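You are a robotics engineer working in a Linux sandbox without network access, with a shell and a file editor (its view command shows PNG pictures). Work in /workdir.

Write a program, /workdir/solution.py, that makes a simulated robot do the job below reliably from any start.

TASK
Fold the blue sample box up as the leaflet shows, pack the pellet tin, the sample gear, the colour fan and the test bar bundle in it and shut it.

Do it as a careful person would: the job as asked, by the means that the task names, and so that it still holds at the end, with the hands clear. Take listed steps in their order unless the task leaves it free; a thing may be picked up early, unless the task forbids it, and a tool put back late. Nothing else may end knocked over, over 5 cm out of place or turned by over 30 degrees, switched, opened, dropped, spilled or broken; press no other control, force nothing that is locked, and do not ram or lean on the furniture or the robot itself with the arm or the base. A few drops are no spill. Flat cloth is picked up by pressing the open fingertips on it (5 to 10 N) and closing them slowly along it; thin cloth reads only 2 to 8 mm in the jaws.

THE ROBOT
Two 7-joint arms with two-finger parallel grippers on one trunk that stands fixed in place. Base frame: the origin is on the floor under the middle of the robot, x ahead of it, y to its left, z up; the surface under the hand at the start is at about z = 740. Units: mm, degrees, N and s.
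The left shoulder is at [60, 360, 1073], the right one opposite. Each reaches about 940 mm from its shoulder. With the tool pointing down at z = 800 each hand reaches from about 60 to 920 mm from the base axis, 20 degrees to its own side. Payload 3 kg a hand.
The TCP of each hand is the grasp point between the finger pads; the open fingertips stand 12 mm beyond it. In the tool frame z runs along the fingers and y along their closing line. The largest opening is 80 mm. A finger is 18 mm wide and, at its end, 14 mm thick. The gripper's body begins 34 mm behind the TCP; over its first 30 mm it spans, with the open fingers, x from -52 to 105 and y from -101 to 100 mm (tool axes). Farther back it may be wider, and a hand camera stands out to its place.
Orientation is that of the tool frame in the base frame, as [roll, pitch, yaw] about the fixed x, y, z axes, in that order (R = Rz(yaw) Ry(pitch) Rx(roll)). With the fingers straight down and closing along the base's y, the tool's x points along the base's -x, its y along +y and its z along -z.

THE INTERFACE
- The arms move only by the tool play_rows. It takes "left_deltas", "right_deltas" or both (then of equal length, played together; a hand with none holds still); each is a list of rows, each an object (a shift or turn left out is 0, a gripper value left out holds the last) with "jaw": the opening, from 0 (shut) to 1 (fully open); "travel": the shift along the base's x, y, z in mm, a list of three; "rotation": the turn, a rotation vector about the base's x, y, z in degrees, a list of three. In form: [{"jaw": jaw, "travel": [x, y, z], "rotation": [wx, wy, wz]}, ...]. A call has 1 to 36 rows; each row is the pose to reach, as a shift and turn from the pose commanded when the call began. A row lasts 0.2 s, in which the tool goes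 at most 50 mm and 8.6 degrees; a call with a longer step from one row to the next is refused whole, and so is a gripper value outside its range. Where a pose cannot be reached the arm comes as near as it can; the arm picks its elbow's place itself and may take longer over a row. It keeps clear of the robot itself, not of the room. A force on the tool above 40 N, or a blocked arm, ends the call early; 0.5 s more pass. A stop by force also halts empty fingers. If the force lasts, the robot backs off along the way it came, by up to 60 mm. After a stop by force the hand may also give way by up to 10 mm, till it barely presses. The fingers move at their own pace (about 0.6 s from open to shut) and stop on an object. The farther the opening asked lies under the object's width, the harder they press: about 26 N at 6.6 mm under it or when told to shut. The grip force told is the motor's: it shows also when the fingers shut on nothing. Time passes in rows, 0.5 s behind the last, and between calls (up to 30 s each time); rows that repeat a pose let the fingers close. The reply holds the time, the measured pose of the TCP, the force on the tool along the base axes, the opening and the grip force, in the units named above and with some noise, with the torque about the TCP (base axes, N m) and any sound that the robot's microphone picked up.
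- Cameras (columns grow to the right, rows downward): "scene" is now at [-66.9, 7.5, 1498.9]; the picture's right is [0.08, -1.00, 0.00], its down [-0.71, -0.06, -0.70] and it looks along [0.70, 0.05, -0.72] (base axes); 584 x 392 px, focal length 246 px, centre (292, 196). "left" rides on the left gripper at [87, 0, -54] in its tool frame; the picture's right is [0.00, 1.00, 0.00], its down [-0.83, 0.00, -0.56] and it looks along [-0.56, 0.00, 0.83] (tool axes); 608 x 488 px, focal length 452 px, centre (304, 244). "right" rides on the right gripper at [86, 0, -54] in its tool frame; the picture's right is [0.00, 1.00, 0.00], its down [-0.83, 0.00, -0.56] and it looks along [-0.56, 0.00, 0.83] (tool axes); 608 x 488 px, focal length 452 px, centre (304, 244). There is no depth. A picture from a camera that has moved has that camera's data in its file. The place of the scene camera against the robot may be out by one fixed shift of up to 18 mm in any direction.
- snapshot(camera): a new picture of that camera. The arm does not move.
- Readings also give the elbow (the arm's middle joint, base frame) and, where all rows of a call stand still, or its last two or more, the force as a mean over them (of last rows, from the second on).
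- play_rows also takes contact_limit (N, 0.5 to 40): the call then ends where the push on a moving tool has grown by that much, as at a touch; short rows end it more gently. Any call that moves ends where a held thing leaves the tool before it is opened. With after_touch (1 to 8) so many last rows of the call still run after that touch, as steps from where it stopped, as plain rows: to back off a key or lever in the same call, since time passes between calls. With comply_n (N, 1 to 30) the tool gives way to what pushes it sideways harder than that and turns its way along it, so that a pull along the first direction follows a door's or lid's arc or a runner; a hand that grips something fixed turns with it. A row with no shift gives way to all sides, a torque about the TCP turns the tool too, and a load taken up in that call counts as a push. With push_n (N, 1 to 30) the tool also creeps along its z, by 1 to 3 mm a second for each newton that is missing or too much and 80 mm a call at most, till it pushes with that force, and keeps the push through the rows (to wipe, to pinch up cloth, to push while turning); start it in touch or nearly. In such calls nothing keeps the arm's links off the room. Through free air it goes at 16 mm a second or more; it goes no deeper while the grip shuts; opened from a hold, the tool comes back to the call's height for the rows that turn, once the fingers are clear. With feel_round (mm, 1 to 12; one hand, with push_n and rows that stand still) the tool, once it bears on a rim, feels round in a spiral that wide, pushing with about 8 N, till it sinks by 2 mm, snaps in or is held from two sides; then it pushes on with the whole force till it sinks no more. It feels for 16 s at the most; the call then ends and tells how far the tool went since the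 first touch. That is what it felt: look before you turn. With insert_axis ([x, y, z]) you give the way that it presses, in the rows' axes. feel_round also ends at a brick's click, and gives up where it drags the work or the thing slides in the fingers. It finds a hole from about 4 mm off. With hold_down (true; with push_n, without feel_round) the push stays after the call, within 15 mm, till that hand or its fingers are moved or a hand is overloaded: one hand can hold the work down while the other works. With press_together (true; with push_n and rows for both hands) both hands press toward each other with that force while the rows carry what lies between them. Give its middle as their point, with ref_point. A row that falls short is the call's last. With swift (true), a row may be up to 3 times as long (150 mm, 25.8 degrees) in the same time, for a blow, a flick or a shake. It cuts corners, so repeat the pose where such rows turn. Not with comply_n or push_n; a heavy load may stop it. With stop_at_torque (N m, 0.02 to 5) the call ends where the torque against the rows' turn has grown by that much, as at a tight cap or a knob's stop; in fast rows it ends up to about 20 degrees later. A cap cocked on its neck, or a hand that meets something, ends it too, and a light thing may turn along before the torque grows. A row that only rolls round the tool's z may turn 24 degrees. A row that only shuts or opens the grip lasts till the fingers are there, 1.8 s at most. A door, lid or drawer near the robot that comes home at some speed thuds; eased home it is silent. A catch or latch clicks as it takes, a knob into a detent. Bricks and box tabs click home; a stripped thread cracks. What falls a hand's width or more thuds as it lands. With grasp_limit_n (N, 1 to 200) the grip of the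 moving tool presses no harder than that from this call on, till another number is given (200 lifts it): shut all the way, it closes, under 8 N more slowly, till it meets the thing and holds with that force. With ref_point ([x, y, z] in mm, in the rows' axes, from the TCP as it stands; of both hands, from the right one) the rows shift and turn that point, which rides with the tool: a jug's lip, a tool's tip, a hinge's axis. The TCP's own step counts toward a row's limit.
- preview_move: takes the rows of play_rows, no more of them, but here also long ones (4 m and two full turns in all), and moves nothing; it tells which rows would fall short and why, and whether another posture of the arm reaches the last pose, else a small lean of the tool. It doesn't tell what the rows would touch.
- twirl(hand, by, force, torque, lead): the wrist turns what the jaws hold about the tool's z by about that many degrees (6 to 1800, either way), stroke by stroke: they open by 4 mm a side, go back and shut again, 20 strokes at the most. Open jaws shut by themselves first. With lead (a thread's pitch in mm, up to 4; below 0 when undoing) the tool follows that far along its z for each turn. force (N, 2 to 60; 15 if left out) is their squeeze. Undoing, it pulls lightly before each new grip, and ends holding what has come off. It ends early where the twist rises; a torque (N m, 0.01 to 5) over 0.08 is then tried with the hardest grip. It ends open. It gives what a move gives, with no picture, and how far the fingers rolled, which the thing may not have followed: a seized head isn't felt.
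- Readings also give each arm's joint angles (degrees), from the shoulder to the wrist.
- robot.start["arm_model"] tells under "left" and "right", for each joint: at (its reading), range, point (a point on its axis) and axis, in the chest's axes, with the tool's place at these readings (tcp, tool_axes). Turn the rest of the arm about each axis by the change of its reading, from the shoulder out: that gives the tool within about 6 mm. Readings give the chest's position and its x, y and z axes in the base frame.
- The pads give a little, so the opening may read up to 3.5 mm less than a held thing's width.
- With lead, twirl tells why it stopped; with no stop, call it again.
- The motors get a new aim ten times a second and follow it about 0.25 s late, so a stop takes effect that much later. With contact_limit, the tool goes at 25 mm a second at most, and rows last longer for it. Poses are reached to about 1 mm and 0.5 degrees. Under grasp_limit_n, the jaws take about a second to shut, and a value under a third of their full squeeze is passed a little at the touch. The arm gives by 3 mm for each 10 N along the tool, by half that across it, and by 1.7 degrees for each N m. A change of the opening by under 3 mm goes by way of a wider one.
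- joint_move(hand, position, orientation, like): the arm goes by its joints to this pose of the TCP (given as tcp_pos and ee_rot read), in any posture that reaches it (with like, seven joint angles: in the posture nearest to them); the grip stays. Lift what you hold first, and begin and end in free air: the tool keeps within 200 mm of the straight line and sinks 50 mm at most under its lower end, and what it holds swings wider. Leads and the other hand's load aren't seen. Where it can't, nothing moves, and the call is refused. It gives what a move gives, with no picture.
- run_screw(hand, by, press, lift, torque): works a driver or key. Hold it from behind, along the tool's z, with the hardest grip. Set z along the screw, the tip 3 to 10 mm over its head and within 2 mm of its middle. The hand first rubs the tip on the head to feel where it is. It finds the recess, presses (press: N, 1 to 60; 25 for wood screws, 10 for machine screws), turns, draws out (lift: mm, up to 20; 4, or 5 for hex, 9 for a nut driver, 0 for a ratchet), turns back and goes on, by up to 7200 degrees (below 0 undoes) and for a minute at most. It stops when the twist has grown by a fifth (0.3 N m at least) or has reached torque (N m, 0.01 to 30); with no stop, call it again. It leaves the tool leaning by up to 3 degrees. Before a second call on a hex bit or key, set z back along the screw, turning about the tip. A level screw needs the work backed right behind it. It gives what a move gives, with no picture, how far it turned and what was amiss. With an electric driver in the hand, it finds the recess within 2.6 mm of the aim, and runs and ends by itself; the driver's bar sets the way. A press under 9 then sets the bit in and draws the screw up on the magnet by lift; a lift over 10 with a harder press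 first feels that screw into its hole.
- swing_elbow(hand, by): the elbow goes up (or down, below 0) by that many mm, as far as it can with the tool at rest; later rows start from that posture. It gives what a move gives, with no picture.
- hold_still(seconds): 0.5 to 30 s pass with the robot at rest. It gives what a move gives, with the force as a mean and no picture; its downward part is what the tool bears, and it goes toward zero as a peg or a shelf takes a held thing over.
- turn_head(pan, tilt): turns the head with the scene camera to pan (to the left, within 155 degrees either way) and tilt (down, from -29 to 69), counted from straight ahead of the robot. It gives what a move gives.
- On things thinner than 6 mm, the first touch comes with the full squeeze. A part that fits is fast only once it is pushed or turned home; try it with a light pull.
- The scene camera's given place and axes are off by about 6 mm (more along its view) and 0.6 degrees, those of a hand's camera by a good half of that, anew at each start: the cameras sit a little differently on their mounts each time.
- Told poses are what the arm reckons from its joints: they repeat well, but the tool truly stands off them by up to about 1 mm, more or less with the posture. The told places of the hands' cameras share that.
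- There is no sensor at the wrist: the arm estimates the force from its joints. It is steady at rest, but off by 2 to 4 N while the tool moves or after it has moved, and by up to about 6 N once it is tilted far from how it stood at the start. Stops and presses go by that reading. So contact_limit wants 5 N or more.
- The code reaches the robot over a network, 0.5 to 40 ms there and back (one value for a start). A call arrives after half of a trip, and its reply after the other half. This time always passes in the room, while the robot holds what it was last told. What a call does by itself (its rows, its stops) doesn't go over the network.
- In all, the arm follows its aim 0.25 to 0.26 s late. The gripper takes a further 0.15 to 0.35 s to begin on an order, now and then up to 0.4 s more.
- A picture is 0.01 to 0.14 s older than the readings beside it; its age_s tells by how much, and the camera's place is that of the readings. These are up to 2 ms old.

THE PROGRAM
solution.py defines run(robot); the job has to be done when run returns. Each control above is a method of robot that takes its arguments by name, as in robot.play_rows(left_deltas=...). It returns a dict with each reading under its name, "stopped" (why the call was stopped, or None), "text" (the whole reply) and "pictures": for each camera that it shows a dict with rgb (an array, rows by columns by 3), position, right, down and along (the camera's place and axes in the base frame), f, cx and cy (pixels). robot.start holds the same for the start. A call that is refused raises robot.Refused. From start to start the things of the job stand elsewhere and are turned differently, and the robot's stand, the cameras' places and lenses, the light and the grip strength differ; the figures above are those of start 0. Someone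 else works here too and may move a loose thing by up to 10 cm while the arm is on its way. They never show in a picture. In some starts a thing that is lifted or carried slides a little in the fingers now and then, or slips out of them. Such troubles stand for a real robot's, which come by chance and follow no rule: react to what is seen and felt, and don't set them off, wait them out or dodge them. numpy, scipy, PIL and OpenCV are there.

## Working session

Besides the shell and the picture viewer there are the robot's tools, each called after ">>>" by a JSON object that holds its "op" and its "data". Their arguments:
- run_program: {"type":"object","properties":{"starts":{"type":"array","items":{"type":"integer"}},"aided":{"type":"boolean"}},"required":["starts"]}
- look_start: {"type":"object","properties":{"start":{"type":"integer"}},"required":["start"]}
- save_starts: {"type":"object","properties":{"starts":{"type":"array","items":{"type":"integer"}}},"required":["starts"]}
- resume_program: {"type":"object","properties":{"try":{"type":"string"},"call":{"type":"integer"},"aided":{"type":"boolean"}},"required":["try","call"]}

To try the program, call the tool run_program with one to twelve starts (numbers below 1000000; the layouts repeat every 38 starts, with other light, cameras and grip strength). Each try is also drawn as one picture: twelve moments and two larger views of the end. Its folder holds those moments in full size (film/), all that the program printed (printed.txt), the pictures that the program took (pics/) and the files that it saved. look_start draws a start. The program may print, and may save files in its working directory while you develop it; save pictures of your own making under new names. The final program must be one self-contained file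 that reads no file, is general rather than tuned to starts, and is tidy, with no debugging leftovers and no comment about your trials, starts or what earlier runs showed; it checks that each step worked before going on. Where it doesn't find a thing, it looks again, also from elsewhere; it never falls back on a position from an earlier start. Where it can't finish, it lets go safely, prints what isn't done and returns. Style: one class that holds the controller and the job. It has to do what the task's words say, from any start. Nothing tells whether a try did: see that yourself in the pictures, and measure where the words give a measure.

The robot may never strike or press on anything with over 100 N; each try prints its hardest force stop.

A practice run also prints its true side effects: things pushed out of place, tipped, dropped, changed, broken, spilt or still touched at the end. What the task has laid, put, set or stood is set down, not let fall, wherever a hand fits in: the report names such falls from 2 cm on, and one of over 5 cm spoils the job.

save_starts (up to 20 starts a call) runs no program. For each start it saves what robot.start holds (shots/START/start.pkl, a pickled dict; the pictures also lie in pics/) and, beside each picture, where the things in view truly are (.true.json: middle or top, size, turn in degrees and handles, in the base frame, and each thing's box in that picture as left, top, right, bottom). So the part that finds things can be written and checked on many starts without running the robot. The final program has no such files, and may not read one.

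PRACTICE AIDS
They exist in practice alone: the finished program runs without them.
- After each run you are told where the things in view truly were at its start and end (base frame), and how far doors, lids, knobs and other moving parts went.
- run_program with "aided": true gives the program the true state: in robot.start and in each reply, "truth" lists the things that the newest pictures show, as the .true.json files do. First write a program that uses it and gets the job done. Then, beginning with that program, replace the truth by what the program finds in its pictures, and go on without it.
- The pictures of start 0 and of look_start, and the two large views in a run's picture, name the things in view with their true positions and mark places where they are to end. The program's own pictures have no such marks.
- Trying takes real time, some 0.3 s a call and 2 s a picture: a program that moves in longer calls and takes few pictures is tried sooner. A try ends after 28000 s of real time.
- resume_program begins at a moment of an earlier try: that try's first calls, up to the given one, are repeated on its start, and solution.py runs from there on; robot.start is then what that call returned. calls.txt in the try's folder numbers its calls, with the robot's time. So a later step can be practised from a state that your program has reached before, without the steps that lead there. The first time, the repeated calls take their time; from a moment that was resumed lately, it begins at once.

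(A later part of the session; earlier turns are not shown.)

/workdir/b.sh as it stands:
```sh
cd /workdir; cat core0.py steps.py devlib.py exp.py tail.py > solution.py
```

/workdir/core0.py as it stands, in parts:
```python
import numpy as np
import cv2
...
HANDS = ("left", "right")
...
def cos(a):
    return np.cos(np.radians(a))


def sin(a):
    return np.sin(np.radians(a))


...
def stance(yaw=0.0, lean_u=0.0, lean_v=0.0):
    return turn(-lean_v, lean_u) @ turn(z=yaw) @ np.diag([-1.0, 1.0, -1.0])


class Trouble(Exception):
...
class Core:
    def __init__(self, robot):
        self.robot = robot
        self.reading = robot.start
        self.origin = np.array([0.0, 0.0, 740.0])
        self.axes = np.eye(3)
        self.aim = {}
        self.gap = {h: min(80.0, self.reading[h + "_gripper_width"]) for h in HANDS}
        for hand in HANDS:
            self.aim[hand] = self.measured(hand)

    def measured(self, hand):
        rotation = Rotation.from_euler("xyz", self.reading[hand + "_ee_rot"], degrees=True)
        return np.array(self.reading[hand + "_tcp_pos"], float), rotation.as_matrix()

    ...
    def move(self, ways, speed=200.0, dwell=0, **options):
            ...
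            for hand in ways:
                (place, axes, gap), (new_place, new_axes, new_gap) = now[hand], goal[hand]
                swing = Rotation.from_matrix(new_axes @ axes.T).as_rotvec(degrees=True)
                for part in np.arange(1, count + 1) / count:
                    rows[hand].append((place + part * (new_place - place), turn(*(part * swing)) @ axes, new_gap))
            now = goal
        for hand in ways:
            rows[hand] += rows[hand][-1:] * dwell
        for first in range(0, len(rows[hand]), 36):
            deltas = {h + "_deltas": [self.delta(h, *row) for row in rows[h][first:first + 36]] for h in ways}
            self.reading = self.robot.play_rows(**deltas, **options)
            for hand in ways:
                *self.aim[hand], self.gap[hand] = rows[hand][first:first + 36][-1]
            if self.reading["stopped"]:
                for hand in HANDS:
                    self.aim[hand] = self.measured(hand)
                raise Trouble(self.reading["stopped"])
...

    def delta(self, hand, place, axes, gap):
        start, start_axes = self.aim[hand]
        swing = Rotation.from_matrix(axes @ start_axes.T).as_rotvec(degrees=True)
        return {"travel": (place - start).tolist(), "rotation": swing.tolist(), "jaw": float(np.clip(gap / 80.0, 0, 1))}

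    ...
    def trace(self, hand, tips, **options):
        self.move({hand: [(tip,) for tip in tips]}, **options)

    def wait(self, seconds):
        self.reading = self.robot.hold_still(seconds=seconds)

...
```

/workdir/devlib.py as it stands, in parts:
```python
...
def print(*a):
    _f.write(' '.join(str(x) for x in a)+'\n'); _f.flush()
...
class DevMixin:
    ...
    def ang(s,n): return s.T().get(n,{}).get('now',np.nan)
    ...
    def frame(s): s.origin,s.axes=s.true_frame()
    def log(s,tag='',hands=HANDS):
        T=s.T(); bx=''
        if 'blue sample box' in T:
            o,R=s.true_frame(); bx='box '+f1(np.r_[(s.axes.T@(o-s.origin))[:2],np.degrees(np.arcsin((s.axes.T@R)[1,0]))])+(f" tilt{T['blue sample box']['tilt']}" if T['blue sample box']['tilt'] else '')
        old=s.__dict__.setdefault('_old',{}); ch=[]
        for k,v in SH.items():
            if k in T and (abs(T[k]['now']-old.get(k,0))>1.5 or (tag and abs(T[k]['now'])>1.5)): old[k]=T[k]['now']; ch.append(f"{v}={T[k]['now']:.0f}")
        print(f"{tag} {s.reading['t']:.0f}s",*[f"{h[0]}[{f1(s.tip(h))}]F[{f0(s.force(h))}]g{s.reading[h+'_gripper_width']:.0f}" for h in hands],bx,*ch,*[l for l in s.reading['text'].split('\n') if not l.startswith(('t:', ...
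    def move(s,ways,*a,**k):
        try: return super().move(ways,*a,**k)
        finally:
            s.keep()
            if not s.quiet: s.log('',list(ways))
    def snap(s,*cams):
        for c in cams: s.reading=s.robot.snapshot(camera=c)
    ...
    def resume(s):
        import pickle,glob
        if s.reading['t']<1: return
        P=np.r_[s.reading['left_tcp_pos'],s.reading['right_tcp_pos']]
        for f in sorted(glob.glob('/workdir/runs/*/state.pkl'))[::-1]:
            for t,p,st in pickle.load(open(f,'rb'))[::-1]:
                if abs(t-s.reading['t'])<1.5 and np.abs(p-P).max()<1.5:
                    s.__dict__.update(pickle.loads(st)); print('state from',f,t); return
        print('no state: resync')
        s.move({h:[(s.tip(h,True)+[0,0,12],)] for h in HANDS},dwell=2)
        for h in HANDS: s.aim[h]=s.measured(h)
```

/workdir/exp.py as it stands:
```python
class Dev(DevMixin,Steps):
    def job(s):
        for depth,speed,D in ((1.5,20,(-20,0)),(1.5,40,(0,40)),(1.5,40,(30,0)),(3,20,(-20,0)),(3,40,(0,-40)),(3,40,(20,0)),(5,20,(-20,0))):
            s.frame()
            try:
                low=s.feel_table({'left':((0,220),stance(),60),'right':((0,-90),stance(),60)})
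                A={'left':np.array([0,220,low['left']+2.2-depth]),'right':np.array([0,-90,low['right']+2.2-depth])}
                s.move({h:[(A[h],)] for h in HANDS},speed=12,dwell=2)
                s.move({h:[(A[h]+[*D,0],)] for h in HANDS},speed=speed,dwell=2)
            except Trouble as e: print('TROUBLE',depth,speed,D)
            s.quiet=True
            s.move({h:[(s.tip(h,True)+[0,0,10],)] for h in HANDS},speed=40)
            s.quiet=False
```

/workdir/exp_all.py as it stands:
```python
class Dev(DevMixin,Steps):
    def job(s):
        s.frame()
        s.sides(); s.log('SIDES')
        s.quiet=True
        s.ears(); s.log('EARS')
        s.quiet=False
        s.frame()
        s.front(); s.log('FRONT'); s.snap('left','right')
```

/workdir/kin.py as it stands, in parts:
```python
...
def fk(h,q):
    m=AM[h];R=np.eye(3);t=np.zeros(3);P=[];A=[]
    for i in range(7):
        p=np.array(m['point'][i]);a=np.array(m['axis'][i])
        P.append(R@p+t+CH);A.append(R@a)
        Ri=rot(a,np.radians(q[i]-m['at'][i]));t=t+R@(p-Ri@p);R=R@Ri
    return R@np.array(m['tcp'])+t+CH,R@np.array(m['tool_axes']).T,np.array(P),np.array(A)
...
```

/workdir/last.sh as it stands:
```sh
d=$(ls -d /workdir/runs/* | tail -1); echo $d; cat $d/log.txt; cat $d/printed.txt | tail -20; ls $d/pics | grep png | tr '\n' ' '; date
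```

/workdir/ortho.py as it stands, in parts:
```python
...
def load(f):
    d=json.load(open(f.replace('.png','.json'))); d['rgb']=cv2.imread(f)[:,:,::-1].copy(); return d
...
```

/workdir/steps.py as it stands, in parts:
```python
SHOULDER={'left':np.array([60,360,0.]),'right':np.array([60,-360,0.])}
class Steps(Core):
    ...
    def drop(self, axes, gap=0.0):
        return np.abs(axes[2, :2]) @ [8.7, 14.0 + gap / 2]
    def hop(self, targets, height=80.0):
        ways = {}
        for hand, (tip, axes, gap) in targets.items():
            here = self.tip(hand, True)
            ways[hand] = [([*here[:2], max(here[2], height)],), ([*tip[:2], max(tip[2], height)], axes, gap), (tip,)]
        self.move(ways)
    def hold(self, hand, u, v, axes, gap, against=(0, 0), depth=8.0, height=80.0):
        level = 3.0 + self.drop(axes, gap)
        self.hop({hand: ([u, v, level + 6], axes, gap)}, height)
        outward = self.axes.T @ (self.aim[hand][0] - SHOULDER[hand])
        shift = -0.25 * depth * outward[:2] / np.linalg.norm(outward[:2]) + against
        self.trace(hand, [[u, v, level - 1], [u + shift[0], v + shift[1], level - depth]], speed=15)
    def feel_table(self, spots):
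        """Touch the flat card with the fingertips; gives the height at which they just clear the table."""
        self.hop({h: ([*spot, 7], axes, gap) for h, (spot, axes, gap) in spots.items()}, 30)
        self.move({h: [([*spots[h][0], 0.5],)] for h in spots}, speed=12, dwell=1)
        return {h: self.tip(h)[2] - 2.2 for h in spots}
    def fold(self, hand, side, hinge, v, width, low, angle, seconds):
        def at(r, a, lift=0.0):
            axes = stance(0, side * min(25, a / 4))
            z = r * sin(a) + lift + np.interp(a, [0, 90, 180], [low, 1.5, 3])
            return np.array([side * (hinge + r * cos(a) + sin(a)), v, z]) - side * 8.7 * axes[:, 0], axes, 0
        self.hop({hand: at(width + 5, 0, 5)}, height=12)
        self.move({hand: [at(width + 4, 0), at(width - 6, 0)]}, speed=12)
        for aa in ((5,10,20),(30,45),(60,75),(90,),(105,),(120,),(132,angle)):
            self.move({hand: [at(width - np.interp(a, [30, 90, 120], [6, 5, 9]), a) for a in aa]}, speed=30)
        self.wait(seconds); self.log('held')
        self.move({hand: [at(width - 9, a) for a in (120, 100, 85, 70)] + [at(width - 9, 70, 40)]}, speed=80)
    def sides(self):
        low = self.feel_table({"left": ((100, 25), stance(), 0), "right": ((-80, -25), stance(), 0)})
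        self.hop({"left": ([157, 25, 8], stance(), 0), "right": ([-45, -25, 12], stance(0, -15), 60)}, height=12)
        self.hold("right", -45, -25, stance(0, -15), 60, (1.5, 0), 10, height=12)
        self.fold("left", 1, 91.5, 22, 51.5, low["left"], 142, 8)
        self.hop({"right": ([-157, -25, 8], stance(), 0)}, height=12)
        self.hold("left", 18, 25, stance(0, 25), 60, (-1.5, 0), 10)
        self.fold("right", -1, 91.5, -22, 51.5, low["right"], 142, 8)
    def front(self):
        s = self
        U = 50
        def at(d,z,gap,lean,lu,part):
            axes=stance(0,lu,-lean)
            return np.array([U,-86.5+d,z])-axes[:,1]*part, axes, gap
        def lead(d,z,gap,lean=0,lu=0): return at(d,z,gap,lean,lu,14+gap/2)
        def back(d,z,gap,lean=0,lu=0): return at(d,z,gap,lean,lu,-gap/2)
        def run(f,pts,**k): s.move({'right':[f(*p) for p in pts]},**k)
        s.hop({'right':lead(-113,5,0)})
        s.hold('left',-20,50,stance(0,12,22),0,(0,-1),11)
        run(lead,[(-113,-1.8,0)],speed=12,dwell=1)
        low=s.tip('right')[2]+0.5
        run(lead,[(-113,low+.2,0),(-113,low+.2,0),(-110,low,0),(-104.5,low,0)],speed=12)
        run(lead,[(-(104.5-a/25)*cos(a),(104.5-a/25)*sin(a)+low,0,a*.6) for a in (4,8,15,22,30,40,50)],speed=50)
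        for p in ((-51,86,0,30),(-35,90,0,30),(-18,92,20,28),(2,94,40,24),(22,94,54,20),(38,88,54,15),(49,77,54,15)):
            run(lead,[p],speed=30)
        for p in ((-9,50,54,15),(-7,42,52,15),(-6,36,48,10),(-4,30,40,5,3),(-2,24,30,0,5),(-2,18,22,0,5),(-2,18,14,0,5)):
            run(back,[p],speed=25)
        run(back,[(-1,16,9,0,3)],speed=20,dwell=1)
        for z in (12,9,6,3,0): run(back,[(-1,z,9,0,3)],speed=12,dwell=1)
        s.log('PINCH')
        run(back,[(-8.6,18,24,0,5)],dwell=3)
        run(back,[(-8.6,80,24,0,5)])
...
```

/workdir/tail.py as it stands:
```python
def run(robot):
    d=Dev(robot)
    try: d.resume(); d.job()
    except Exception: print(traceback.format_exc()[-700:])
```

```bash
cd /workdir
cat > fitc.py <<'EOF'
import pickle,numpy as np,glob
from kin import fk
from scipy.optimize import least_squares
np.set_printoptions(precision=3,suppress=True,linewidth=160)
D=[d for f in ('runs/023_start12/D.pkl','runs/024_start12/D.pkl') for d in pickle.load(open(f,'rb'))[:56 if '023' in f else 26]]
D=[d for d in D if np.linalg.norm(d['F'])>6]
def J(d):
    p,R,P,A=fk(d['h'],d['q']); p=p+12*R[:,2]; return np.cross(A,p-P).T
def tip(x): return x[0]+12*x[1][:,2]
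Js=[J(d) for d in D]; E=np.array([tip(d['meas'])-tip(d['aim']) for d in D]);F=np.array([d['F'] for d in D])
def C(j,x): return j@np.diag(np.abs(x[:7]))@j.T/1e6+abs(x[7])*np.eye(3)
def res(x): return np.concatenate([C(j,x)@f-e for j,f,e in zip(Js,F,E)]+[0.05*(x[:7]-1)])
r=least_squares(res,np.ones(8),loss='soft_l1',f_scale=.5);print(r.x,np.sqrt((r.fun**2).mean()),len(D))
for k in (0,5,-1,-2): print(D[k]['h'],C(Js[k],r.x))
for d,j,f,e in list(zip(D,Js,F,E))[::3]: print(d['h'],f,e,C(j,r.x)@f)
EOF
python3 fitc.py
```

```text
[ 0.011  0.648  0.    -0.     0.931  2.255  1.     0.263] 0.7342946634857412 45
left [[ 0.404 -0.069  0.17 ]
 [-0.069  0.31  -0.072]
 [ 0.17  -0.072  0.566]]
right [[0.311 0.046 0.1  ]
 [0.046 0.392 0.128]
 [0.1   0.128 0.499]]
right [[0.39  0.078 0.147]
 [0.078 0.32  0.08 ]
 [0.147 0.08  0.501]]
left [[ 0.431 -0.039  0.141]
 [-0.039  0.278 -0.027]
 [ 0.141 -0.027  0.424]]
left [-2.4 -1.2  5.9] [ 0.435 -0.479  2.5  ] [ 0.116 -0.634  3.021]
left [7.9 2.2 2.9] [3.31  1.623 1.361] [3.503 0.137 2.749]
right [-3.7 -2.8 24. ] [ 0.075  2.363 11.074] [ 1.131  1.802 11.241]
right [-3.6 -2.6 24.3] [ 0.075  2.363 11.074] [ 1.202  1.924 11.427]
right [-1.4 -3.3 23.7] [ 0.175  2.463 11.074] [ 1.793  1.673 11.257]
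right [-1.  -2.9 22.2] [ 0.195  2.466 11.079] [ 1.789  1.656 10.587]
left [-14.5   1.4  27. ] [-2.065 -0.608  9.8  ] [-2.312  0.281  9.641]
right [ 0.  -2.6 22.9] [ 0.195  2.466 11.079] [ 2.18   1.912 11.073]
left [-3.4  4.  22.6] [ 1.971 -0.14   9.8  ] [1.607 0.599 9.233]
right [-3.3  3.6 22.8] [-0.068  5.459 11.079] [ 1.439  4.178 11.497]
left [-5.  11.5 24. ] [1.603 2.9   9.8  ] [0.745 2.793 9.37 ]
right [-1.8 -1.5 23.1] [ 0.295  2.466 11.079] [ 1.695  2.286 11.136]
left [-3.4  0.1 10.1] [0.007 0.151 2.5  ] [-0.037 -0.147  3.833]
left [-0.9 -1.9  5.7] [ 0.351 -0.143  1.4  ] [ 0.474 -0.615  2.306]
right [-2.6 -1.   8.4] [ 0.039 -0.326  2.7  ] [0.147 0.151 3.753]
```

```bash
cd /workdir && python3 - <<'EOF'
s=open('steps.py').read()
a=s.index("    def hold(");b=s.index("    def feel_table(")
s=s[:a]+'''    def give(self, hand, force):
        """How far beyond a contact the hand has to aim to press with this force."""
        outward = self.axes.T @ (self.aim[hand][0] - SHOULDER[hand])
        soft = np.array([*0.6 * outward[:2] / np.linalg.norm(outward[:2]), 0.8])
        return 0.28 * np.array(force, float) + 0.3 * soft * (soft @ force)
    def hold(self, hand, u, v, axes, gap, against=(0, 0), force=16.0, height=80.0):
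        spot = np.array([u, v, 3.0 + self.drop(axes, gap)])
        self.hop({hand: (spot + [0, 0, 5], axes, gap)}, height)
        self.trace(hand, [spot - [0, 0, 1], spot + self.give(hand, [*against, -force])], speed=15)
'''+s[b:]
a=s.index("    def fold(");b=s.index("    def front(")
s=s[:a]+'''    def fold(self, hand, side, hinge, v, width, low, angle, seconds):
        def at(r, a, lift=0.0, push=0.0):
            axes = stance(0, side * np.interp(a, [0, 10, 100], [-3, -3, 25]))
            z = r * sin(a) + lift + np.interp(a, [0, 90, 180], [low, 1.5, 3])
            bend = min(a / 4, 4) * (push > 0)
            force = [-side * (push * cos(a) + bend * sin(a)), 0, bend * cos(a) - push * sin(a)]
            return np.array([side * (hinge + r * cos(a) + sin(a)), v, z]) - side * 8.7 * -axes[:, 0] * -1 + self.give(hand, force), axes, 0
        self.hop({hand: at(width + 5, 0, 5)}, height=12)
        self.move({hand: [at(width + 4, 0), at(width - 0.5, 0), at(width - 1, 0, 0, 16)]}, speed=12)
        for aa in ((5,10),(15,20),(25,30),(45,),(60,75),(90,),(105,),(120,),(132,angle)):
            self.move({hand: [at(width - np.interp(a, [90, 120], [1.5, 9]), a, 0, np.interp(a, [30, 60, 90, 120], [16, 12, 8, 0])) for a in aa]}, speed=30)
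        self.wait(seconds); self.log('held')
        self.move({hand: [at(width - 9, a) for a in (120, 100, 85, 70)] + [at(width - 9, 70, 40)]}, speed=80)
    def sides(self):
        low = self.feel_table({"left": ((100, 25), stance(), 0), "right": ((-80, -25), stance(), 0)})
        self.hop({"left": ([157, 25, 8], stance(), 0), "right": ([-45, -25, 12], stance(0, -15), 60)}, height=12)
        self.hold("right", -45, -25, stance(0, -15), 60, (7, 0), 28, height=12)
        self.fold("left", 1, 91.5, 22, 51.5, low["left"]-.3, 142, 8)
        if self.ang('right side')<50: raise Trouble('x')
        self.hop({"right": ([-157, -25, 8], stance(), 0)}, height=12)
        self.hold("left", 18, 25, stance(0, 25), 60, (-7, 0), 28)
        self.fold("right", -1, 91.5, -22, 51.5, low["right"]-.3, 142, 8)
        if self.ang('left side')<50: raise Trouble('x')
'''.replace("- side * 8.7 * -axes[:, 0] * -1","- side * 8.7 * axes[:, 0]")+s[b:]
s=s.replace("0,(0,-1),11)","0,(0,-2),20)")
s=s.replace("(2,94,40,24),(22,94,54,20),(38,88,54,15),(49,77,54,15))","(4,96,45,24),(28,96,70,20),(44,89,70,20),(54,77,70,20),(58,66,70,20))")
s=s.replace("((-9,50,54,15),(-7,42,52,15)","((-7,42,54,15)")
open('steps.py','w').write(s)
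EOF
cp exp_all.py exp.py; ./b.sh
```

```text
(no output)
```

>>> {"op": "run_program", "data": {"starts": [12], "aided": true}}

```text
start 12: the program ran to its end; ended at 34 s after 18 calls; force stops 0; side effects: sb box is still touched; picture: runs/025_start12/film.png
truly, at the start (base frame, mm): blue sample box middle [558.0, 20.0, 741.0], turned 7.0 degrees; pellet tin middle [603.0, -330.0, 749.0], turned -19.0 degrees; blue sample box inside top [558.0, 22.0, 743.0], turned 7.0 degrees; sample gear middle [857.0, -206.0, 748.0], turned -154.0 degrees; colour fan middle [733.0, 462.0, 748.0], turned 65.0 degrees; test bar bundle middle [495.0, 426.0, 748.0], turned -66.0 degrees; blue sample box left lid wing middle [425.0, 228.0, 741.0], turned to 0.0 degrees (shut 90.0, open 0.0); blue sample box left front ear middle [456.0, -105.0, 741.0], turned to -0.0 degrees (shut 90.0, open 0.0); blue sample box inner wall middle [579.0, -148.0, 741.0], turned to -0.0 degrees (shut 90.0, open 0.0); blue sample box lid middle [532.0, 238.0, 741.0], turned to 0.0 degrees (shut 90.0, open 0.0); blue sample box lid flap middle [520.0, 340.0, 741.0], turned to 0.0 degrees (shut 90.0, open 0.0); blue sample box wall top middle [575.0, -120.0, 741.0], turned to -0.0 degrees (shut 90.0, open 0.0); blue sample box front wall middle [572.0, -91.0, 741.0], turned to -0.0 degrees (shut 90.0, open 0.0); blue sample box left back ear middle [429.0, 117.0, 741.0], turned to 0.0 degrees (shut 90.0, open 0.0); blue sample box back wall middle [545.0, 132.0, 741.0], turned to -0.0 degrees (shut 90.0, open 0.0); blue sample box right lid wing middle [637.0, 254.0, 741.0], turned to 0.0 degrees (shut 90.0, open 0.0)
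truly, at the end (base frame, mm): blue sample box middle [557.0, 21.0, 741.0], turned 8.0 degrees; pellet tin middle [603.0, -330.0, 749.0], turned -19.0 degrees; blue sample box inside top [557.0, 23.0, 743.0], turned 8.0 degrees; colour fan middle [733.0, 462.0, 748.0], turned 65.0 degrees; test bar bundle middle [495.0, 426.0, 748.0], turned -66.0 degrees; blue sample box left side middle [441.0, 6.0, 742.0], turned to 0.1 degrees (shut 90.0, open 0.0); blue sample box right side middle [673.0, 37.0, 744.0], turned to 5.7 degrees (shut 90.0, open 0.0); blue sample box front wall middle [572.0, -90.0, 742.0], turned to 0.0 degrees (shut 90.0, open 0.0); blue sample box wall top middle [576.0, -118.0, 742.0], turned to -0.0 degrees (shut 90.0, open 0.0); blue sample box right back ear middle [658.0, 148.0, 744.0], turned to 0.0 degrees (shut 90.0, open 0.0); blue sample box back wall middle [542.0, 133.0, 741.0], turned to 0.0 degrees (shut 90.0, open 0.0); blue sample box inner wall middle [580.0, -147.0, 742.0], turned to -0.0 degrees (shut 90.0, open 0.0); blue sample box left back ear middle [427.0, 117.0, 742.0], turned to 0.0 degrees (shut 90.0, open 0.0); blue sample box right lid wing middle [634.0, 256.0, 742.0], turned to -0.0 degrees (shut 90.0, open 0.0); leaflet middle [912.0, 139.0, 873.0], turned -93.0 degrees; blue sample box lid middle [528.0, 239.0, 742.0], turned to -0.0 degrees (shut 90.0, open 0.0)
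truly, parts that move: blue sample box left lid wing turns from 90 (shut) to 0 (open) degrees: 0 at the start, 0 to 0 on the way, 0 at the end; blue sample box left front ear turns from 90 (shut) to 0 (open) degrees: -0 at the start, -0 to -0 on the way, 0 at the end; blue sample box inner wall turns from 90 (shut) to 0 (open) degrees: -0 at the start, -0 to -0 on the way, -0 at the end; blue sample box lid turns from 90 (shut) to 0 (open) degrees: 0 at the start, 0 to 0 on the way, -0 at the end; blue sample box lid flap turns from 90 (shut) to 0 (open) degrees: 0 at the start, 0 to 0 on the way, 0 at the end; blue sample box wall top turns from 90 (shut) to 0 (open) degrees: -0 at the start, -0 to -0 on the way, -0 at the end; blue sample box front wall turns from 90 (shut) to 0 (open) degrees: -0 at the start, -0 to -0 on the way, 0 at the end; blue sample box left back ear turns from 90 (shut) to 0 (open) degrees: 0 at the start, 0 to 0 on the way, 0 at the end
```

```bash
cd /workdir && ./last.sh
```

```text
/workdir/runs/025_start12
 4s l[100.4,24.6,8.1]F[0,-0,-0]g0 r[-79.8,-24.8,7.6]F[-0,0,2]g0 box -0.2,-0.0,0.1
 5s l[100.2,24.9,3.2]F[-3,2,6]g0 r[-79.9,-25.0,3.4]F[-2,-2,8]g0 box -0.2,-0.0,0.1
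 6s l[157.4,25.0,7.5]F[-1,0,-1]g0 r[-44.8,-24.0,12.5]F[-0,0,-0]g60 box -0.2,-0.0,0.1
 8s r[-44.6,-24.5,10.1]F[-0,1,2]g60 box -0.2,-0.0,0.1
 9s r[-44.6,-24.7,5.0]F[-2,-1,27]g60 box -0.2,-0.0,0.1
 10s l[156.5,22.2,6.5]F[-2,-1,1]g0 box -0.2,-0.0,0.1
 13s l[150.2,24.5,1.9]F[12,-2,0]g0 box -1.0,1.1,0.6
 14s l[149.1,24.7,9.3]F[11,1,-1]g0 box -1.1,1.1,0.6 RS=8
 15s l[146.8,25.5,17.0]F[10,3,2]g0 box -1.5,1.1,0.7 RS=17
 16s l[135.9,21.6,20.9]F[-2,-2,0]g0 box -1.7,1.4,0.8 RS=6
 17s l[130.8,23.1,29.3]F[-4,-1,2]g0 box -1.5,1.4,0.8
 19s l[110.2,23.0,41.5]F[-1,-1,0]g0 box -1.5,1.4,0.8
 20s l[98.3,23.0,42.9]F[-0,-0,1]g0 box -1.5,1.4,0.8
 20s l[86.6,22.3,39.7]F[-1,-2,0]g0 box -1.5,1.4,0.8
 21s l[79.3,21.6,34.2]F[-1,-1,1]g0 box -1.5,1.4,0.8
 23s l[67.3,22.0,24.0]F[-1,-0,-0]g0 box -1.3,1.3,0.7
held 31s l[67.3,21.9,24.1]F[-1,0,0]g0 r[-45.1,-23.7,5.1]F[-4,-1,26]g60 box -1.1,1.3,0.7 RS=6
 34s l[115.6,22.3,77.4]F[-1,-1,-1]g0 box -1.0,1.3,0.7
Traceback (most recent call last):
  File "solution.py", line 272, in run
    try: d.resume(); d.job()
                     ~~~~~^^
  File "solution.py", line 264, in job
    s.sides(); s.log('SIDES')
    ~~~~~~~^^
  File "solution.py", line 150, in sides
    if self.ang('right side')<50: raise Trouble('x')
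                                  ^^^^^^^^^^^^^^^^^^
<run_path>.Trouble: x

000_left.png 000_right.png 000_scene.png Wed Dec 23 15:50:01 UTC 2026
```

```bash
cd /workdir && python3 - <<'EOF'
s=open('steps.py').read()
a=s.index("    def fold(");b=s.index("    def sides(")
s=s[:a]+'''    def fold(self, hand, side, hinge, v, width, low, angle, seconds):
        def at(r, a, lean, lift=0.0, push=0.0):
            axes = stance(0, side * lean)
            z = r * sin(a) + lift + np.interp(a, [0, 90, 180], [low, 1.5, 3])
            bend = min(a / 4, 4) * (push > 0)
            force = [-side * (push * cos(a) + bend * sin(a)), 0, bend * cos(a) - push * sin(a)]
            return np.array([side * (hinge + r * cos(a) + sin(a)), v, z]) - side * 8.7 * axes[:, 0] + self.give(hand, force), axes, 0
        self.hop({hand: at(width + 5, 0, -3, 5)}, height=12)
        self.move({hand: [at(width + 3, 0, -3), at(width - 0.5, 0, -3), at(width - 1, 0, -3, 0, 16)]}, speed=12)
        self.move({hand: [at(width - 1.5, a, -3, 0, 16) for a in (8, 16, 22, 28)]}, speed=30)
        self.move({hand: [at(width + 5, 25, -3), at(width + 5, 0, 0, 3)]}, speed=50)
        self.move({hand: [at(width + 2, 0, 0, 0.8), at(width - 5.5, 0, 0, 0.5)]}, speed=15)
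        for aa in ((10,20),(32,45),(60,75,90),(105,120),(132,angle)):
            self.move({hand: [at(width - np.interp(a, [0, 20, 45, 70], [5.5, 6.5, 8.5, 9.5]), a, min(25, 0.6 * a)) for a in aa]}, speed=35)
        self.wait(seconds); self.log('held')
        self.move({hand: [at(width - 9, a, 25) for a in (120, 100, 85, 70)] + [at(width - 9, 70, 25, 40)]}, speed=80)
'''+s[b:]
s=s.replace('low["left"]-.3','low["left"]-1.0')
open('steps.py','w').write(s)
EOF
./b.sh
```

```text
(no output)
```

>>> {"op": "run_program", "data": {"starts": [12], "aided": true}}

```text
start 12: the program ran to its end; ended at 149 s after 78 calls; force stops 1, the hardest at 43 N; side effects: sb box is still touched; sb box inner is still touched; sb box right front ear is still touched; picture: runs/026_start12/film.png
truly, at the start (base frame, mm): blue sample box middle [558.0, 20.0, 741.0], turned 7.0 degrees; pellet tin middle [603.0, -330.0, 749.0], turned -19.0 degrees; blue sample box inside top [558.0, 22.0, 743.0], turned 7.0 degrees; sample gear middle [857.0, -206.0, 748.0], turned -154.0 degrees; colour fan middle [733.0, 462.0, 748.0], turned 65.0 degrees; test bar bundle middle [495.0, 426.0, 748.0], turned -66.0 degrees; blue sample box left lid wing middle [425.0, 228.0, 741.0], turned to 0.0 degrees (shut 90.0, open 0.0); blue sample box left front ear middle [456.0, -105.0, 741.0], turned to -0.0 degrees (shut 90.0, open 0.0); blue sample box inner wall middle [579.0, -148.0, 741.0], turned to -0.0 degrees (shut 90.0, open 0.0); blue sample box lid middle [532.0, 238.0, 741.0], turned to 0.0 degrees (shut 90.0, open 0.0); blue sample box lid flap middle [520.0, 340.0, 741.0], turned to 0.0 degrees (shut 90.0, open 0.0); blue sample box wall top middle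 [575.0, -120.0, 741.0], turned to -0.0 degrees (shut 90.0, open 0.0); blue sample box front wall middle [572.0, -91.0, 741.0], turned to -0.0 degrees (shut 90.0, open 0.0); blue sample box left back ear middle [429.0, 117.0, 741.0], turned to 0.0 degrees (shut 90.0, open 0.0); blue sample box back wall middle [545.0, 132.0, 741.0], turned to -0.0 degrees (shut 90.0, open 0.0); blue sample box right lid wing middle [637.0, 254.0, 741.0], turned to 0.0 degrees (shut 90.0, open 0.0)
truly, at the end (base frame, mm): blue sample box middle [559.0, 32.0, 741.0], turned 12.0 degrees; pellet tin middle [603.0, -330.0, 749.0], turned -19.0 degrees; blue sample box inside top [558.0, 34.0, 743.0], turned 12.0 degrees; colour fan middle [733.0, 462.0, 748.0], turned 65.0 degrees; test bar bundle middle [495.0, 426.0, 748.0], turned -66.0 degrees; blue sample box inner wall middle [578.0, -62.0, 803.0], turned to 0.9 degrees (shut 90.0, open 0.0); blue sample box wall top middle [582.0, -82.0, 783.0], turned to 84.6 degrees (shut 90.0, open 0.0); blue sample box left back ear middle [474.0, 104.0, 772.0], turned to 80.5 degrees (shut 90.0, open 0.0); blue sample box front wall middle [579.0, -69.0, 761.0], turned to 50.5 degrees (shut 90.0, open 0.0); blue sample box back wall middle [536.0, 142.0, 741.0], turned to 0.0 degrees (shut 90.0, open 0.0); blue sample box left side middle [464.0, 13.0, 767.0], turned to 79.8 degrees (shut 90.0, open 0.0); blue sample box right back ear middle [610.0, 132.0, 773.0], turned to 80.7 degrees (shut 90.0, open 0.0); blue sample box right side middle [655.0, 52.0, 766.0], turned to 75.1 degrees (shut 90.0, open 0.0); blue sample box lid middle [515.0, 247.0, 742.0], turned to -0.0 degrees (shut 90.0, open 0.0); blue sample box left lid wing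 middle [409.0, 229.0, 742.0], turned to 0.1 degrees (shut 90.0, open 0.0); blue sample box right lid wing middle [619.0, 271.0, 742.0], turned to 0.2 degrees (shut 90.0, open 0.0)
truly, parts that move: blue sample box left lid wing turns from 90 (shut) to 0 (open) degrees: 0 at the start, 0 to 0.1 on the way, 0.1 at the end; blue sample box left front ear turns from 90 (shut) to 0 (open) degrees: -0 at the start, -7.8 to 142.8 on the way, 79.1 at the end; blue sample box inner wall turns from 90 (shut) to 0 (open) degrees: -0 at the start, -12.4 to 14.1 on the way, 0.9 at the end; blue sample box lid turns from 90 (shut) to 0 (open) degrees: 0 at the start, 0 to 0.1 on the way, -0 at the end; blue sample box lid flap turns from 90 (shut) to 0 (open) degrees: 0 at the start, 0 to 0 on the way, 0 at the end; blue sample box wall top turns from 90 (shut) to 0 (open) degrees: -0 at the start, -0.1 to 100.6 on the way, 84.6 at the end; blue sample box front wall turns from 90 (shut) to 0 (open) degrees: -0 at the start, -0 to 65.1 on the way, 50.5 at the end; blue sample box left back ear turns from 90 (shut) to 0 (open) degrees: 0 at the start, -7.8 to 145.7 on the way, 80.5 at the end
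```

```bash
cd /workdir && ./last.sh
```

```text
/workdir/runs/026_start12
 4s l[100.4,24.6,8.1]F[0,-0,-0]g0 r[-79.8,-24.8,7.6]F[-0,0,2]g0 box -0.2,-0.0,0.1
 5s l[100.2,24.9,3.2]F[-3,2,6]g0 r[-79.9,-25.0,3.4]F[-2,-2,8]g0 box -0.2,-0.0,0.1
 6s l[157.4,25.0,7.5]F[-1,0,-1]g0 r[-44.8,-24.0,12.5]F[-0,0,-0]g60 box -0.2,-0.0,0.1
 8s r[-44.6,-24.5,10.1]F[-0,1,2]g60 box -0.2,-0.0,0.1
 9s r[-44.6,-24.7,5.0]F[-2,-1,27]g60 box -0.2,-0.0,0.1
 10s l[156.7,21.8,5.7]F[-2,-1,1]g0 box -0.2,-0.0,0.1
 13s l[150.2,23.9,1.1]F[12,-1,0]g0 box -1.0,1.1,0.6
 14s l[144.1,25.1,23.8]F[11,2,2]g0 box -1.7,1.4,0.8 RS=26
 16s l[156.1,21.8,3.4]F[-3,-0,1]g0 box -1.5,1.4,0.8 RS=7
 17s l[148.7,22.0,2.6]F[5,-3,-0]g0 box -1.5,1.4,0.8
 18s l[144.4,22.8,14.6]F[5,-1,-1]g0 box -1.6,1.9,0.9 RS=23
 20s l[132.6,23.3,28.9]F[4,-1,2]g0 box -1.6,1.9,0.9 RS=45
 22s l[101.5,23.0,40.4]F[4,-1,-0]g0 box -1.6,1.9,0.9 RS=87
 23s l[80.3,22.4,36.2]F[2,-0,2]g0 box -1.6,1.9,0.9 RS=116
 24s l[68.8,22.0,27.8]F[1,-1,7]g0 box -1.6,1.9,0.9 RS=136 RFE=-2 RBE=-2
held 33s l[68.4,22.1,27.4]F[0,-1,7]g0 r[-45.4,-23.5,5.3]F[-4,-2,26]g60 box -1.6,2.0,0.9 RS=136 RFE=-4 RBE=-4
 35s l[114.5,22.3,77.0]F[-1,-1,1]g0 box -1.5,2.0,0.9 RS=80 RFE=-1 RBE=-1
 36s r[-157.7,-24.7,8.0]F[0,1,1]g0 box -1.7,1.3,0.9
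 38s l[18.1,25.3,11.6]F[-1,-2,-0]g60 box -1.7,1.3,0.9
 40s l[18.0,25.2,6.1]F[3,-4,29]g60 box -1.6,1.1,0.8
 41s r[-156.9,-21.7,6.8]F[-0,-0,0]g0 box -1.7,1.3,0.9
 43s r[-152.1,-22.0,1.8]F[-16,-3,3]g0 box -1.0,1.9,1.1
 45s r[-146.3,-22.0,23.8]F[-15,-1,2]g0 box 0.1,2.0,1.2 LS=25
 47s r[-157.7,-22.6,4.2]F[-0,1,2]g0 box 0.1,2.0,1.2 LS=6
 48s r[-151.1,-21.7,0.5]F[-12,0,3]g0 box 0.1,2.0,1.2 LS=4
 49s r[-146.2,-22.2,14.1]F[-9,1,-3]g0 box 0.6,1.9,1.5 LS=22
 50s r[-132.7,-22.2,28.3]F[-6,0,0]g0 box 0.9,1.7,1.5 LS=46
 52s r[-101.7,-21.3,40.4]F[-3,1,2]g0 box 0.7,1.8,1.6 LS=88
 54s r[-80.8,-20.9,36.2]F[-4,2,1]g0 box 0.7,1.8,1.6 LS=117
 55s r[-68.7,-20.7,27.4]F[-4,1,6]g0 box 0.6,1.8,1.6 LS=137 LFE=-5 LBE=-5
held 64s l[19.7,25.8,6.3]F[5,-2,27]g60 r[-68.3,-20.7,26.9]F[-4,1,5]g0 box 0.6,1.8,1.6 LS=138 RS=80 LFE=-8 LBE=-8
 66s r[-115.6,-22.5,78.1]F[1,-1,-1]g0 box 0.6,1.8,1.6 LS=82 LFE=-1 LBE=-1
SIDES 66s l[19.6,25.8,6.3]F[4,-2,28]g60 r[-115.6,-22.5,78.1]F[1,-1,-1]g0 box 0.6,1.8,1.6 LS=82 RS=80
EARS 115s l[-64.6,121.7,78.4]F[-1,-0,-2]g0 r[-0.6,-172.3,5.0]F[-2,-1,17]g80 box -0.4,0.9,0.1 LS=81 LFE=79 RFE=80 LBE=81
 119s r[49.6,-213.4,5.2]F[-0,-0,1]g0 box -0.2,-0.7,-0.1 RBE=81
 120s l[-19.7,50.5,15.0]F[-1,1,3]g0 box -0.0,-0.6,-0.1
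 122s l[-19.5,50.1,6.7]F[2,-2,15]g0 box -0.0,-0.6,-0.1
 123s r[50.5,-213.9,0.5]F[1,1,3]g0 box -0.0,-0.6,-0.1
 126s r[50.4,-207.8,1.5]F[1,-5,-0]g0 box -0.2,0.2,0.1
 128s r[50.5,-166.8,74.1]F[-0,-6,3]g0 box -0.3,1.0,0.2 FW=32 WT=16 IW=14
 130s r[50.7,-151.8,81.5]F[-2,-5,5]g0 box -0.2,1.0,0.2 FW=36 WT=26
 131s r[50.6,-134.7,84.8]F[-0,-5,2]g0 box -0.3,1.0,0.1 WT=43
 132s r[50.1,-126.8,81.9]F[-2,-4,3]g20 box -0.2,1.1,0.2 FW=42 WT=52
 133s r[49.9,-116.6,82.3]F[-2,-2,2]g45 box -0.2,1.1,0.2 FW=52 WT=56 IW=11
 134s r[49.7,-106.1,79.9]F[-2,-5,2]g70 box -0.2,1.1,0.2 LS=79 FW=36 WT=33 IW=0
 135s r[50.3,-89.7,73.2]F[-1,-3,4]g70 box 0.2,1.2,0.3 FW=45 WT=40 IW=4
 137s r[49.7,-80.7,63.2]F[-2,-8,7]g70 box 0.2,1.2,0.4 FW=55 IW=2
 138s r[52.0,-82.1,58.4]F[-3,-14,19]g71 box 1.1,2.2,1.1 FW=48 WT=50 IW=-0
 138s r[52.8,-72.8,60.9]F[-1,-12,24]g55 box 1.3,4.0,1.6 LS=77 RS=78 LFE=82 RFE=82 FW=65 WT=52
 139s r[52.9,-74.7,54.2]F[-4,-14,28]g49 box 1.3,4.0,1.6 LFE=84 RFE=84 FW=62 WT=91 IW=-4
 140s r[56.4,-78.3,50.0]F[1,-19,35]g42 box 1.4,4.1,1.6 LS=81 RS=80 FW=60 WT=100 IW=-8
 142s r[58.8,-84.7,48.2]F[-1,-8,13]g31 box 2.7,6.0,2.3 LFE=81 RFE=80 FW=54 WT=94 IW=-1
 144s r[59.9,-89.5,45.5]F[-1,-11,21]g24 box 2.6,7.8,2.8 LFE=79 RFE=78 FW=48 WT=98 IW=-5
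 145s r[60.0,-88.8,46.8]F[-0,-3,22]g21 box 2.7,7.8,2.9 RS=79 FW=51 IW=-12
 146s r[60.2,-89.1,46.7]F[1,1,24]g21 box 2.6,7.8,2.8
 147s r[60.2,-89.2,46.5]F[-3,-1,32]g21 box 2.6,7.8,2.8
 148s r[60.3,-89.4,46.1]F[-5,-4,36]g21 box 2.7,7.8,2.9 WT=101
 149s r[61.3,-89.2,49.2]F[-1,-0,7]g20 box 3.6,8.7,3.0 RS=75 RFE=76 WT=85 IW=1 stopped in row 3 (right hand): the force on the tool passed its limit at 43 N (the readings are from after the stop); the commanded pose is now the measured one
t
    for z in (12,9,6,3,0): run(back,[(-1,z,9,0,3)],speed=12,dwell=1)
                           ~~~^^^^^^^^^^^^^^^^^^^^^^^^^^^^^^^^^^^^^^
  File "solution.py", line 166, in run
    def run(f,pts,**k): s.move({'right':[f(*p) for p in pts]},**k)
                        ~~~~~~^^^^^^^^^^^^^^^^^^^^^^^^^^^^^^^^^^^^
  File "solution.py", line 239, in move
    try: return super().move(ways,*a,**k)
                ~~~~~~~~~~~~^^^^^^^^^^^^^
  File "solution.py", line 81, in move
    raise Trouble(self.reading["stopped"])
<run_path>.Trouble: stopped in row 3 (right hand): the force on the tool passed its limit at 43 N (the readings are from after the stop); the commanded pose is now the measured one

000_left.png 000_right.png 000_scene.png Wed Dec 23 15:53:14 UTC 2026
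```

```bash
cd /workdir && grep -n "11[45]\.. s" runs/026_start12/calls.txt; python3 - <<'EOF'
s=open('steps.py').read()
a=s.index("        for p in ((-51,86,0,30)");b=s.index("        for p in ((-7,42,54,15)")
s=s[:a]+'''        for p in ((-51,86,0,33),(-35,88,0,38),(-18,86,0,43),(4,81,0,46)):
            run(lead,[p],speed=30)
        for a in (105,118,131):
            run(lead,[(-79*cos(a),1.5+79*sin(a),0,138-a)],speed=30)
        run(lead,[(52,56,0,-4)],speed=30)
        run(lead,[(52,56,g,-4) for g in range(4,66,4)],speed=30)
        run(lead,[(52,57,64,8),(52,59,64,17)],speed=30)
        run(lead,[(52,59,g,17) for g in (60,56,52)],speed=30)
'''+s[b:]
s=s.replace("(-7,42,54,15),(-6,36,48,10),(-4,30,40,5,3)","(-7,40,48,15),(-6,35,44,10),(-4,30,38,5,3)")
open('steps.py','w').write(s)
EOF
cat > exp.py <<'EOF'
class Dev(DevMixin,Steps):
    def job(s):
        s.frame()
        s.front(); s.log('FRONT'); s.snap('left','right')
EOF
./b.sh
```

```text
54:54 114.7 s play_rows
```

>>> {"op": "resume_program", "data": {"try": "026_start12", "call": 54, "aided": true}}

```text
start 12: the program ran to its end; ended at 154 s after 24 calls; force stops 0; side effects: sb box is still touched; sb box front is still touched; sb box inner is still touched; picture: runs/027_start12/film.png
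truly, at the start (base frame, mm): blue sample box middle [558.0, 20.0, 741.0], turned 7.0 degrees; pellet tin middle [603.0, -330.0, 749.0], turned -19.0 degrees; blue sample box inside top [558.0, 22.0, 743.0], turned 7.0 degrees; sample gear middle [857.0, -206.0, 748.0], turned -154.0 degrees; colour fan middle [733.0, 462.0, 748.0], turned 65.0 degrees; test bar bundle middle [495.0, 426.0, 748.0], turned -66.0 degrees; blue sample box left lid wing middle [425.0, 228.0, 741.0], turned to 0.0 degrees (shut 90.0, open 0.0); blue sample box left front ear middle [456.0, -105.0, 741.0], turned to -0.0 degrees (shut 90.0, open 0.0); blue sample box inner wall middle [579.0, -148.0, 741.0], turned to -0.0 degrees (shut 90.0, open 0.0); blue sample box lid middle [532.0, 238.0, 741.0], turned to 0.0 degrees (shut 90.0, open 0.0); blue sample box lid flap middle [520.0, 340.0, 741.0], turned to 0.0 degrees (shut 90.0, open 0.0); blue sample box wall top middle [575.0, -120.0, 741.0], turned to -0.0 degrees (shut 90.0, open 0.0); blue sample box front wall middle [572.0, -91.0, 741.0], turned to -0.0 degrees (shut 90.0, open 0.0); blue sample box left back ear middle [429.0, 117.0, 741.0], turned to 0.0 degrees (shut 90.0, open 0.0); blue sample box back wall middle [545.0, 132.0, 741.0], turned to -0.0 degrees (shut 90.0, open 0.0); blue sample box right lid wing middle [637.0, 254.0, 741.0], turned to 0.0 degrees (shut 90.0, open 0.0)
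truly, at the end (base frame, mm): blue sample box middle [557.0, 23.0, 741.0], turned 9.0 degrees; pellet tin middle [603.0, -330.0, 749.0], turned -19.0 degrees; blue sample box inside top [557.0, 25.0, 743.0], turned 9.0 degrees; colour fan middle [733.0, 462.0, 748.0], turned 65.0 degrees; test bar bundle middle [495.0, 426.0, 748.0], turned -66.0 degrees; blue sample box inner wall middle [569.0, -56.0, 769.0], turned to 103.0 degrees (shut 90.0, open 0.0); blue sample box front wall middle [570.0, -63.0, 767.0], turned to 89.6 degrees (shut 90.0, open 0.0); blue sample box wall top middle [569.0, -59.0, 793.0], turned to 76.0 degrees (shut 90.0, open 0.0); blue sample box left back ear middle [481.0, 101.0, 768.0], turned to 80.7 degrees (shut 90.0, open 0.0); blue sample box back wall middle [540.0, 134.0, 741.0], turned to 0.0 degrees (shut 90.0, open 0.0); blue sample box right back ear middle [607.0, 119.0, 768.0], turned to 80.9 degrees (shut 90.0, open 0.0); blue sample box left side middle [466.0, 9.0, 767.0], turned to 88.5 degrees (shut 90.0, open 0.0); blue sample box right side middle [648.0, 37.0, 767.0], turned to 88.5 degrees (shut 90.0, open 0.0); blue sample box lid middle [524.0, 240.0, 742.0], turned to -0.0 degrees (shut 90.0, open 0.0); blue sample box left lid wing middle [418.0, 227.0, 742.0], turned to 0.1 degrees (shut 90.0, open 0.0); blue sample box right lid wing middle [630.0, 259.0, 742.0], turned to 0.1 degrees (shut 90.0, open 0.0)
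truly, parts that move: blue sample box left lid wing turns from 90 (shut) to 0 (open) degrees: 0 at the start, 0 to 0.1 on the way, 0.1 at the end; blue sample box left front ear turns from 90 (shut) to 0 (open) degrees: -0 at the start, -7.8 to 142.8 on the way, 89.6 at the end; blue sample box inner wall turns from 90 (shut) to 0 (open) degrees: -0 at the start, -0 to 103 on the way, 103 at the end; blue sample box lid turns from 90 (shut) to 0 (open) degrees: 0 at the start, 0 to 0.1 on the way, -0 at the end; blue sample box lid flap turns from 90 (shut) to 0 (open) degrees: 0 at the start, 0 to 0 on the way, 0 at the end; blue sample box wall top turns from 90 (shut) to 0 (open) degrees: -0 at the start, -0.1 to 97.5 on the way, 76 at the end; blue sample box front wall turns from 90 (shut) to 0 (open) degrees: -0 at the start, -0 to 89.9 on the way, 89.6 at the end; blue sample box left back ear turns from 90 (shut) to 0 (open) degrees: 0 at the start, -7.8 to 145.7 on the way, 80.7 at the end
```

```bash
cd /workdir && ./last.sh
```

```text
/workdir/runs/027_start12
state from /workdir/runs/026_start12/state.pkl 114.7
front(); s.log('FRONT'); s.snap('left','right')
    ~~~~~~~^^
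  File "solution.py", line 183, in front
    run(back,[(-1,16,9,0,3)],speed=20,dwell=1)
    ~~~^^^^^^^^^^^^^^^^^^^^^^^^^^^^^^^^^^^^^^^
  File "solution.py", line 166, in run
    def run(f,pts,**k): s.move({'right':[f(*p) for p in pts]},**k)
                        ~~~~~~^^^^^^^^^^^^^^^^^^^^^^^^^^^^^^^^^^^^
  File "solution.py", line 245, in move
    try: return super().move(ways,*a,**k)
                ~~~~~~~~~~~~^^^^^^^^^^^^^
  File "solution.py", line 81, in move
    raise Trouble(self.reading["stopped"])
<run_path>.Trouble: stopped in row 2 (right hand): the held thing left the tool; the commanded pose is now the measured one

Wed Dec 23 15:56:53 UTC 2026ls: cannot access '/workdir/runs/027_start12/pics': No such file or directory
```

```bash
cd /workdir && python3 - <<'EOF'
s=open('core0.py').read()
a=s.index("        for first in range(0, len(rows[hand]), 36):");b=s.index("    def delta(")
s=s[:a]+'''        self.play(rows, **options)

    def play(self, rows, **options):
        while any(rows.values()):
            deltas = {h + "_deltas": [self.delta(h, *row) for row in rows[h][:36]] for h in rows}
            self.reading = self.robot.play_rows(**deltas, **options)
            stopped, done = self.reading["stopped"], 36
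            for hand in rows:
                *self.aim[hand], self.gap[hand] = rows[hand][:36][-1]
            if stopped:
                done = int(re.search(r"row (\\d+)|$", stopped).group(1) or 1)
                count = len(rows[hand])
                for hand in HANDS:
                    rows.setdefault(hand, [(*self.aim[hand], self.gap[hand])] * count)
                    rows[hand].insert(done - 1, rows[hand][done - 1])
                    self.aim[hand] = self.measured(hand)
                if self.carrying or "left the tool" not in stopped:
                    raise Trouble(stopped)
            elif "out of reach" in self.reading["text"]:
                for hand in rows:
                    self.aim[hand] = self.measured(hand)
                raise Trouble("reach")
            rows = {h: rows[h][done:] for h in rows}

'''+s[b:]
s=s.replace("import numpy as np","import re\nimport numpy as np",1).replace("        self.aim = {}\n","        self.aim = {}\n        self.carrying = False\n")
open('core0.py','w').write(s)
s=open('devlib.py').read()
s=s.replace("print('state from',f,t); return","print('state from',f,t); s.quiet=False; return")
open('devlib.py','w').write(s)
EOF
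./b.sh
```

```text
(no output)
```

>>> {"op": "resume_program", "data": {"try": "026_start12", "call": 54, "aided": true}}

```text
start 12: the program ran to its end; ended at 148 s after 20 calls; force stops 1, the hardest at 40 N; side effects: sb box is still touched; sb box inner is still touched; picture: runs/028_start12/film.png
truly, at the start (base frame, mm): blue sample box middle [558.0, 20.0, 741.0], turned 7.0 degrees; pellet tin middle [603.0, -330.0, 749.0], turned -19.0 degrees; blue sample box inside top [558.0, 22.0, 743.0], turned 7.0 degrees; sample gear middle [857.0, -206.0, 748.0], turned -154.0 degrees; colour fan middle [733.0, 462.0, 748.0], turned 65.0 degrees; test bar bundle middle [495.0, 426.0, 748.0], turned -66.0 degrees; blue sample box left lid wing middle [425.0, 228.0, 741.0], turned to 0.0 degrees (shut 90.0, open 0.0); blue sample box left front ear middle [456.0, -105.0, 741.0], turned to -0.0 degrees (shut 90.0, open 0.0); blue sample box inner wall middle [579.0, -148.0, 741.0], turned to -0.0 degrees (shut 90.0, open 0.0); blue sample box lid middle [532.0, 238.0, 741.0], turned to 0.0 degrees (shut 90.0, open 0.0); blue sample box lid flap middle [520.0, 340.0, 741.0], turned to 0.0 degrees (shut 90.0, open 0.0); blue sample box wall top middle [575.0, -120.0, 741.0], turned to -0.0 degrees (shut 90.0, open 0.0); blue sample box front wall middle [572.0, -91.0, 741.0], turned to -0.0 degrees (shut 90.0, open 0.0); blue sample box left back ear middle [429.0, 117.0, 741.0], turned to 0.0 degrees (shut 90.0, open 0.0); blue sample box back wall middle [545.0, 132.0, 741.0], turned to -0.0 degrees (shut 90.0, open 0.0); blue sample box right lid wing middle [637.0, 254.0, 741.0], turned to 0.0 degrees (shut 90.0, open 0.0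)
truly, at the end (base frame, mm): blue sample box middle [558.0, 26.0, 741.0], turned 10.0 degrees; pellet tin middle [603.0, -330.0, 749.0], turned -19.0 degrees; blue sample box inside top [558.0, 28.0, 743.0], turned 10.0 degrees; colour fan middle [733.0, 462.0, 748.0], turned 65.0 degrees; test bar bundle middle [495.0, 426.0, 748.0], turned -66.0 degrees; blue sample box inner wall middle [573.0, -61.0, 795.0], turned to 3.1 degrees (shut 90.0, open 0.0); blue sample box left back ear middle [478.0, 101.0, 770.0], turned to 80.8 degrees (shut 90.0, open 0.0); blue sample box back wall middle [539.0, 137.0, 741.0], turned to 0.0 degrees (shut 90.0, open 0.0); blue sample box wall top middle [577.0, -87.0, 784.0], turned to 101.5 degrees (shut 90.0, open 0.0); blue sample box front wall middle [575.0, -75.0, 762.0], turned to 52.9 degrees (shut 90.0, open 0.0); blue sample box left side middle [465.0, 10.0, 767.0], turned to 84.1 degrees (shut 90.0, open 0.0); blue sample box right side middle [651.0, 42.0, 767.0], turned to 83.0 degrees (shut 90.0, open 0.0); blue sample box lid middle [522.0, 242.0, 742.0], turned to -0.0 degrees (shut 90.0, open 0.0); blue sample box left lid wing middle [416.0, 228.0, 742.0], turned to 0.1 degrees (shut 90.0, open 0.0); blue sample box right lid wing middle [626.0, 263.0, 742.0], turned to 0.1 degrees (shut 90.0, open 0.0); blue sample box lid flap middle [505.0, 343.0, 742.0], turned to 0.0 degrees (shut 90.0, open 0.0)
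truly, parts that move: blue sample box left lid wing turns from 90 (shut) to 0 (open) degrees: 0 at the start, 0 to 0.1 on the way, 0.1 at the end; blue sample box left front ear turns from 90 (shut) to 0 (open) degrees: -0 at the start, -0 to 110.9 on the way, 91 at the end; blue sample box inner wall turns from 90 (shut) to 0 (open) degrees: -0 at the start, -2.2 to 14.4 on the way, 3.1 at the end; blue sample box lid turns from 90 (shut) to 0 (open) degrees: 0 at the start, -0.1 to 0 on the way, -0 at the end; blue sample box lid flap turns from 90 (shut) to 0 (open) degrees: 0 at the start, 0 to 0 on the way, 0 at the end; blue sample box wall top turns from 90 (shut) to 0 (open) degrees: -0 at the start, -0.1 to 110.5 on the way, 101.5 at the end; blue sample box front wall turns from 90 (shut) to 0 (open) degrees: -0 at the start, -0 to 76 on the way, 52.9 at the end; blue sample box left back ear turns from 90 (shut) to 0 (open) degrees: 0 at the start, 0 to 80.8 on the way, 80.8 at the end
```

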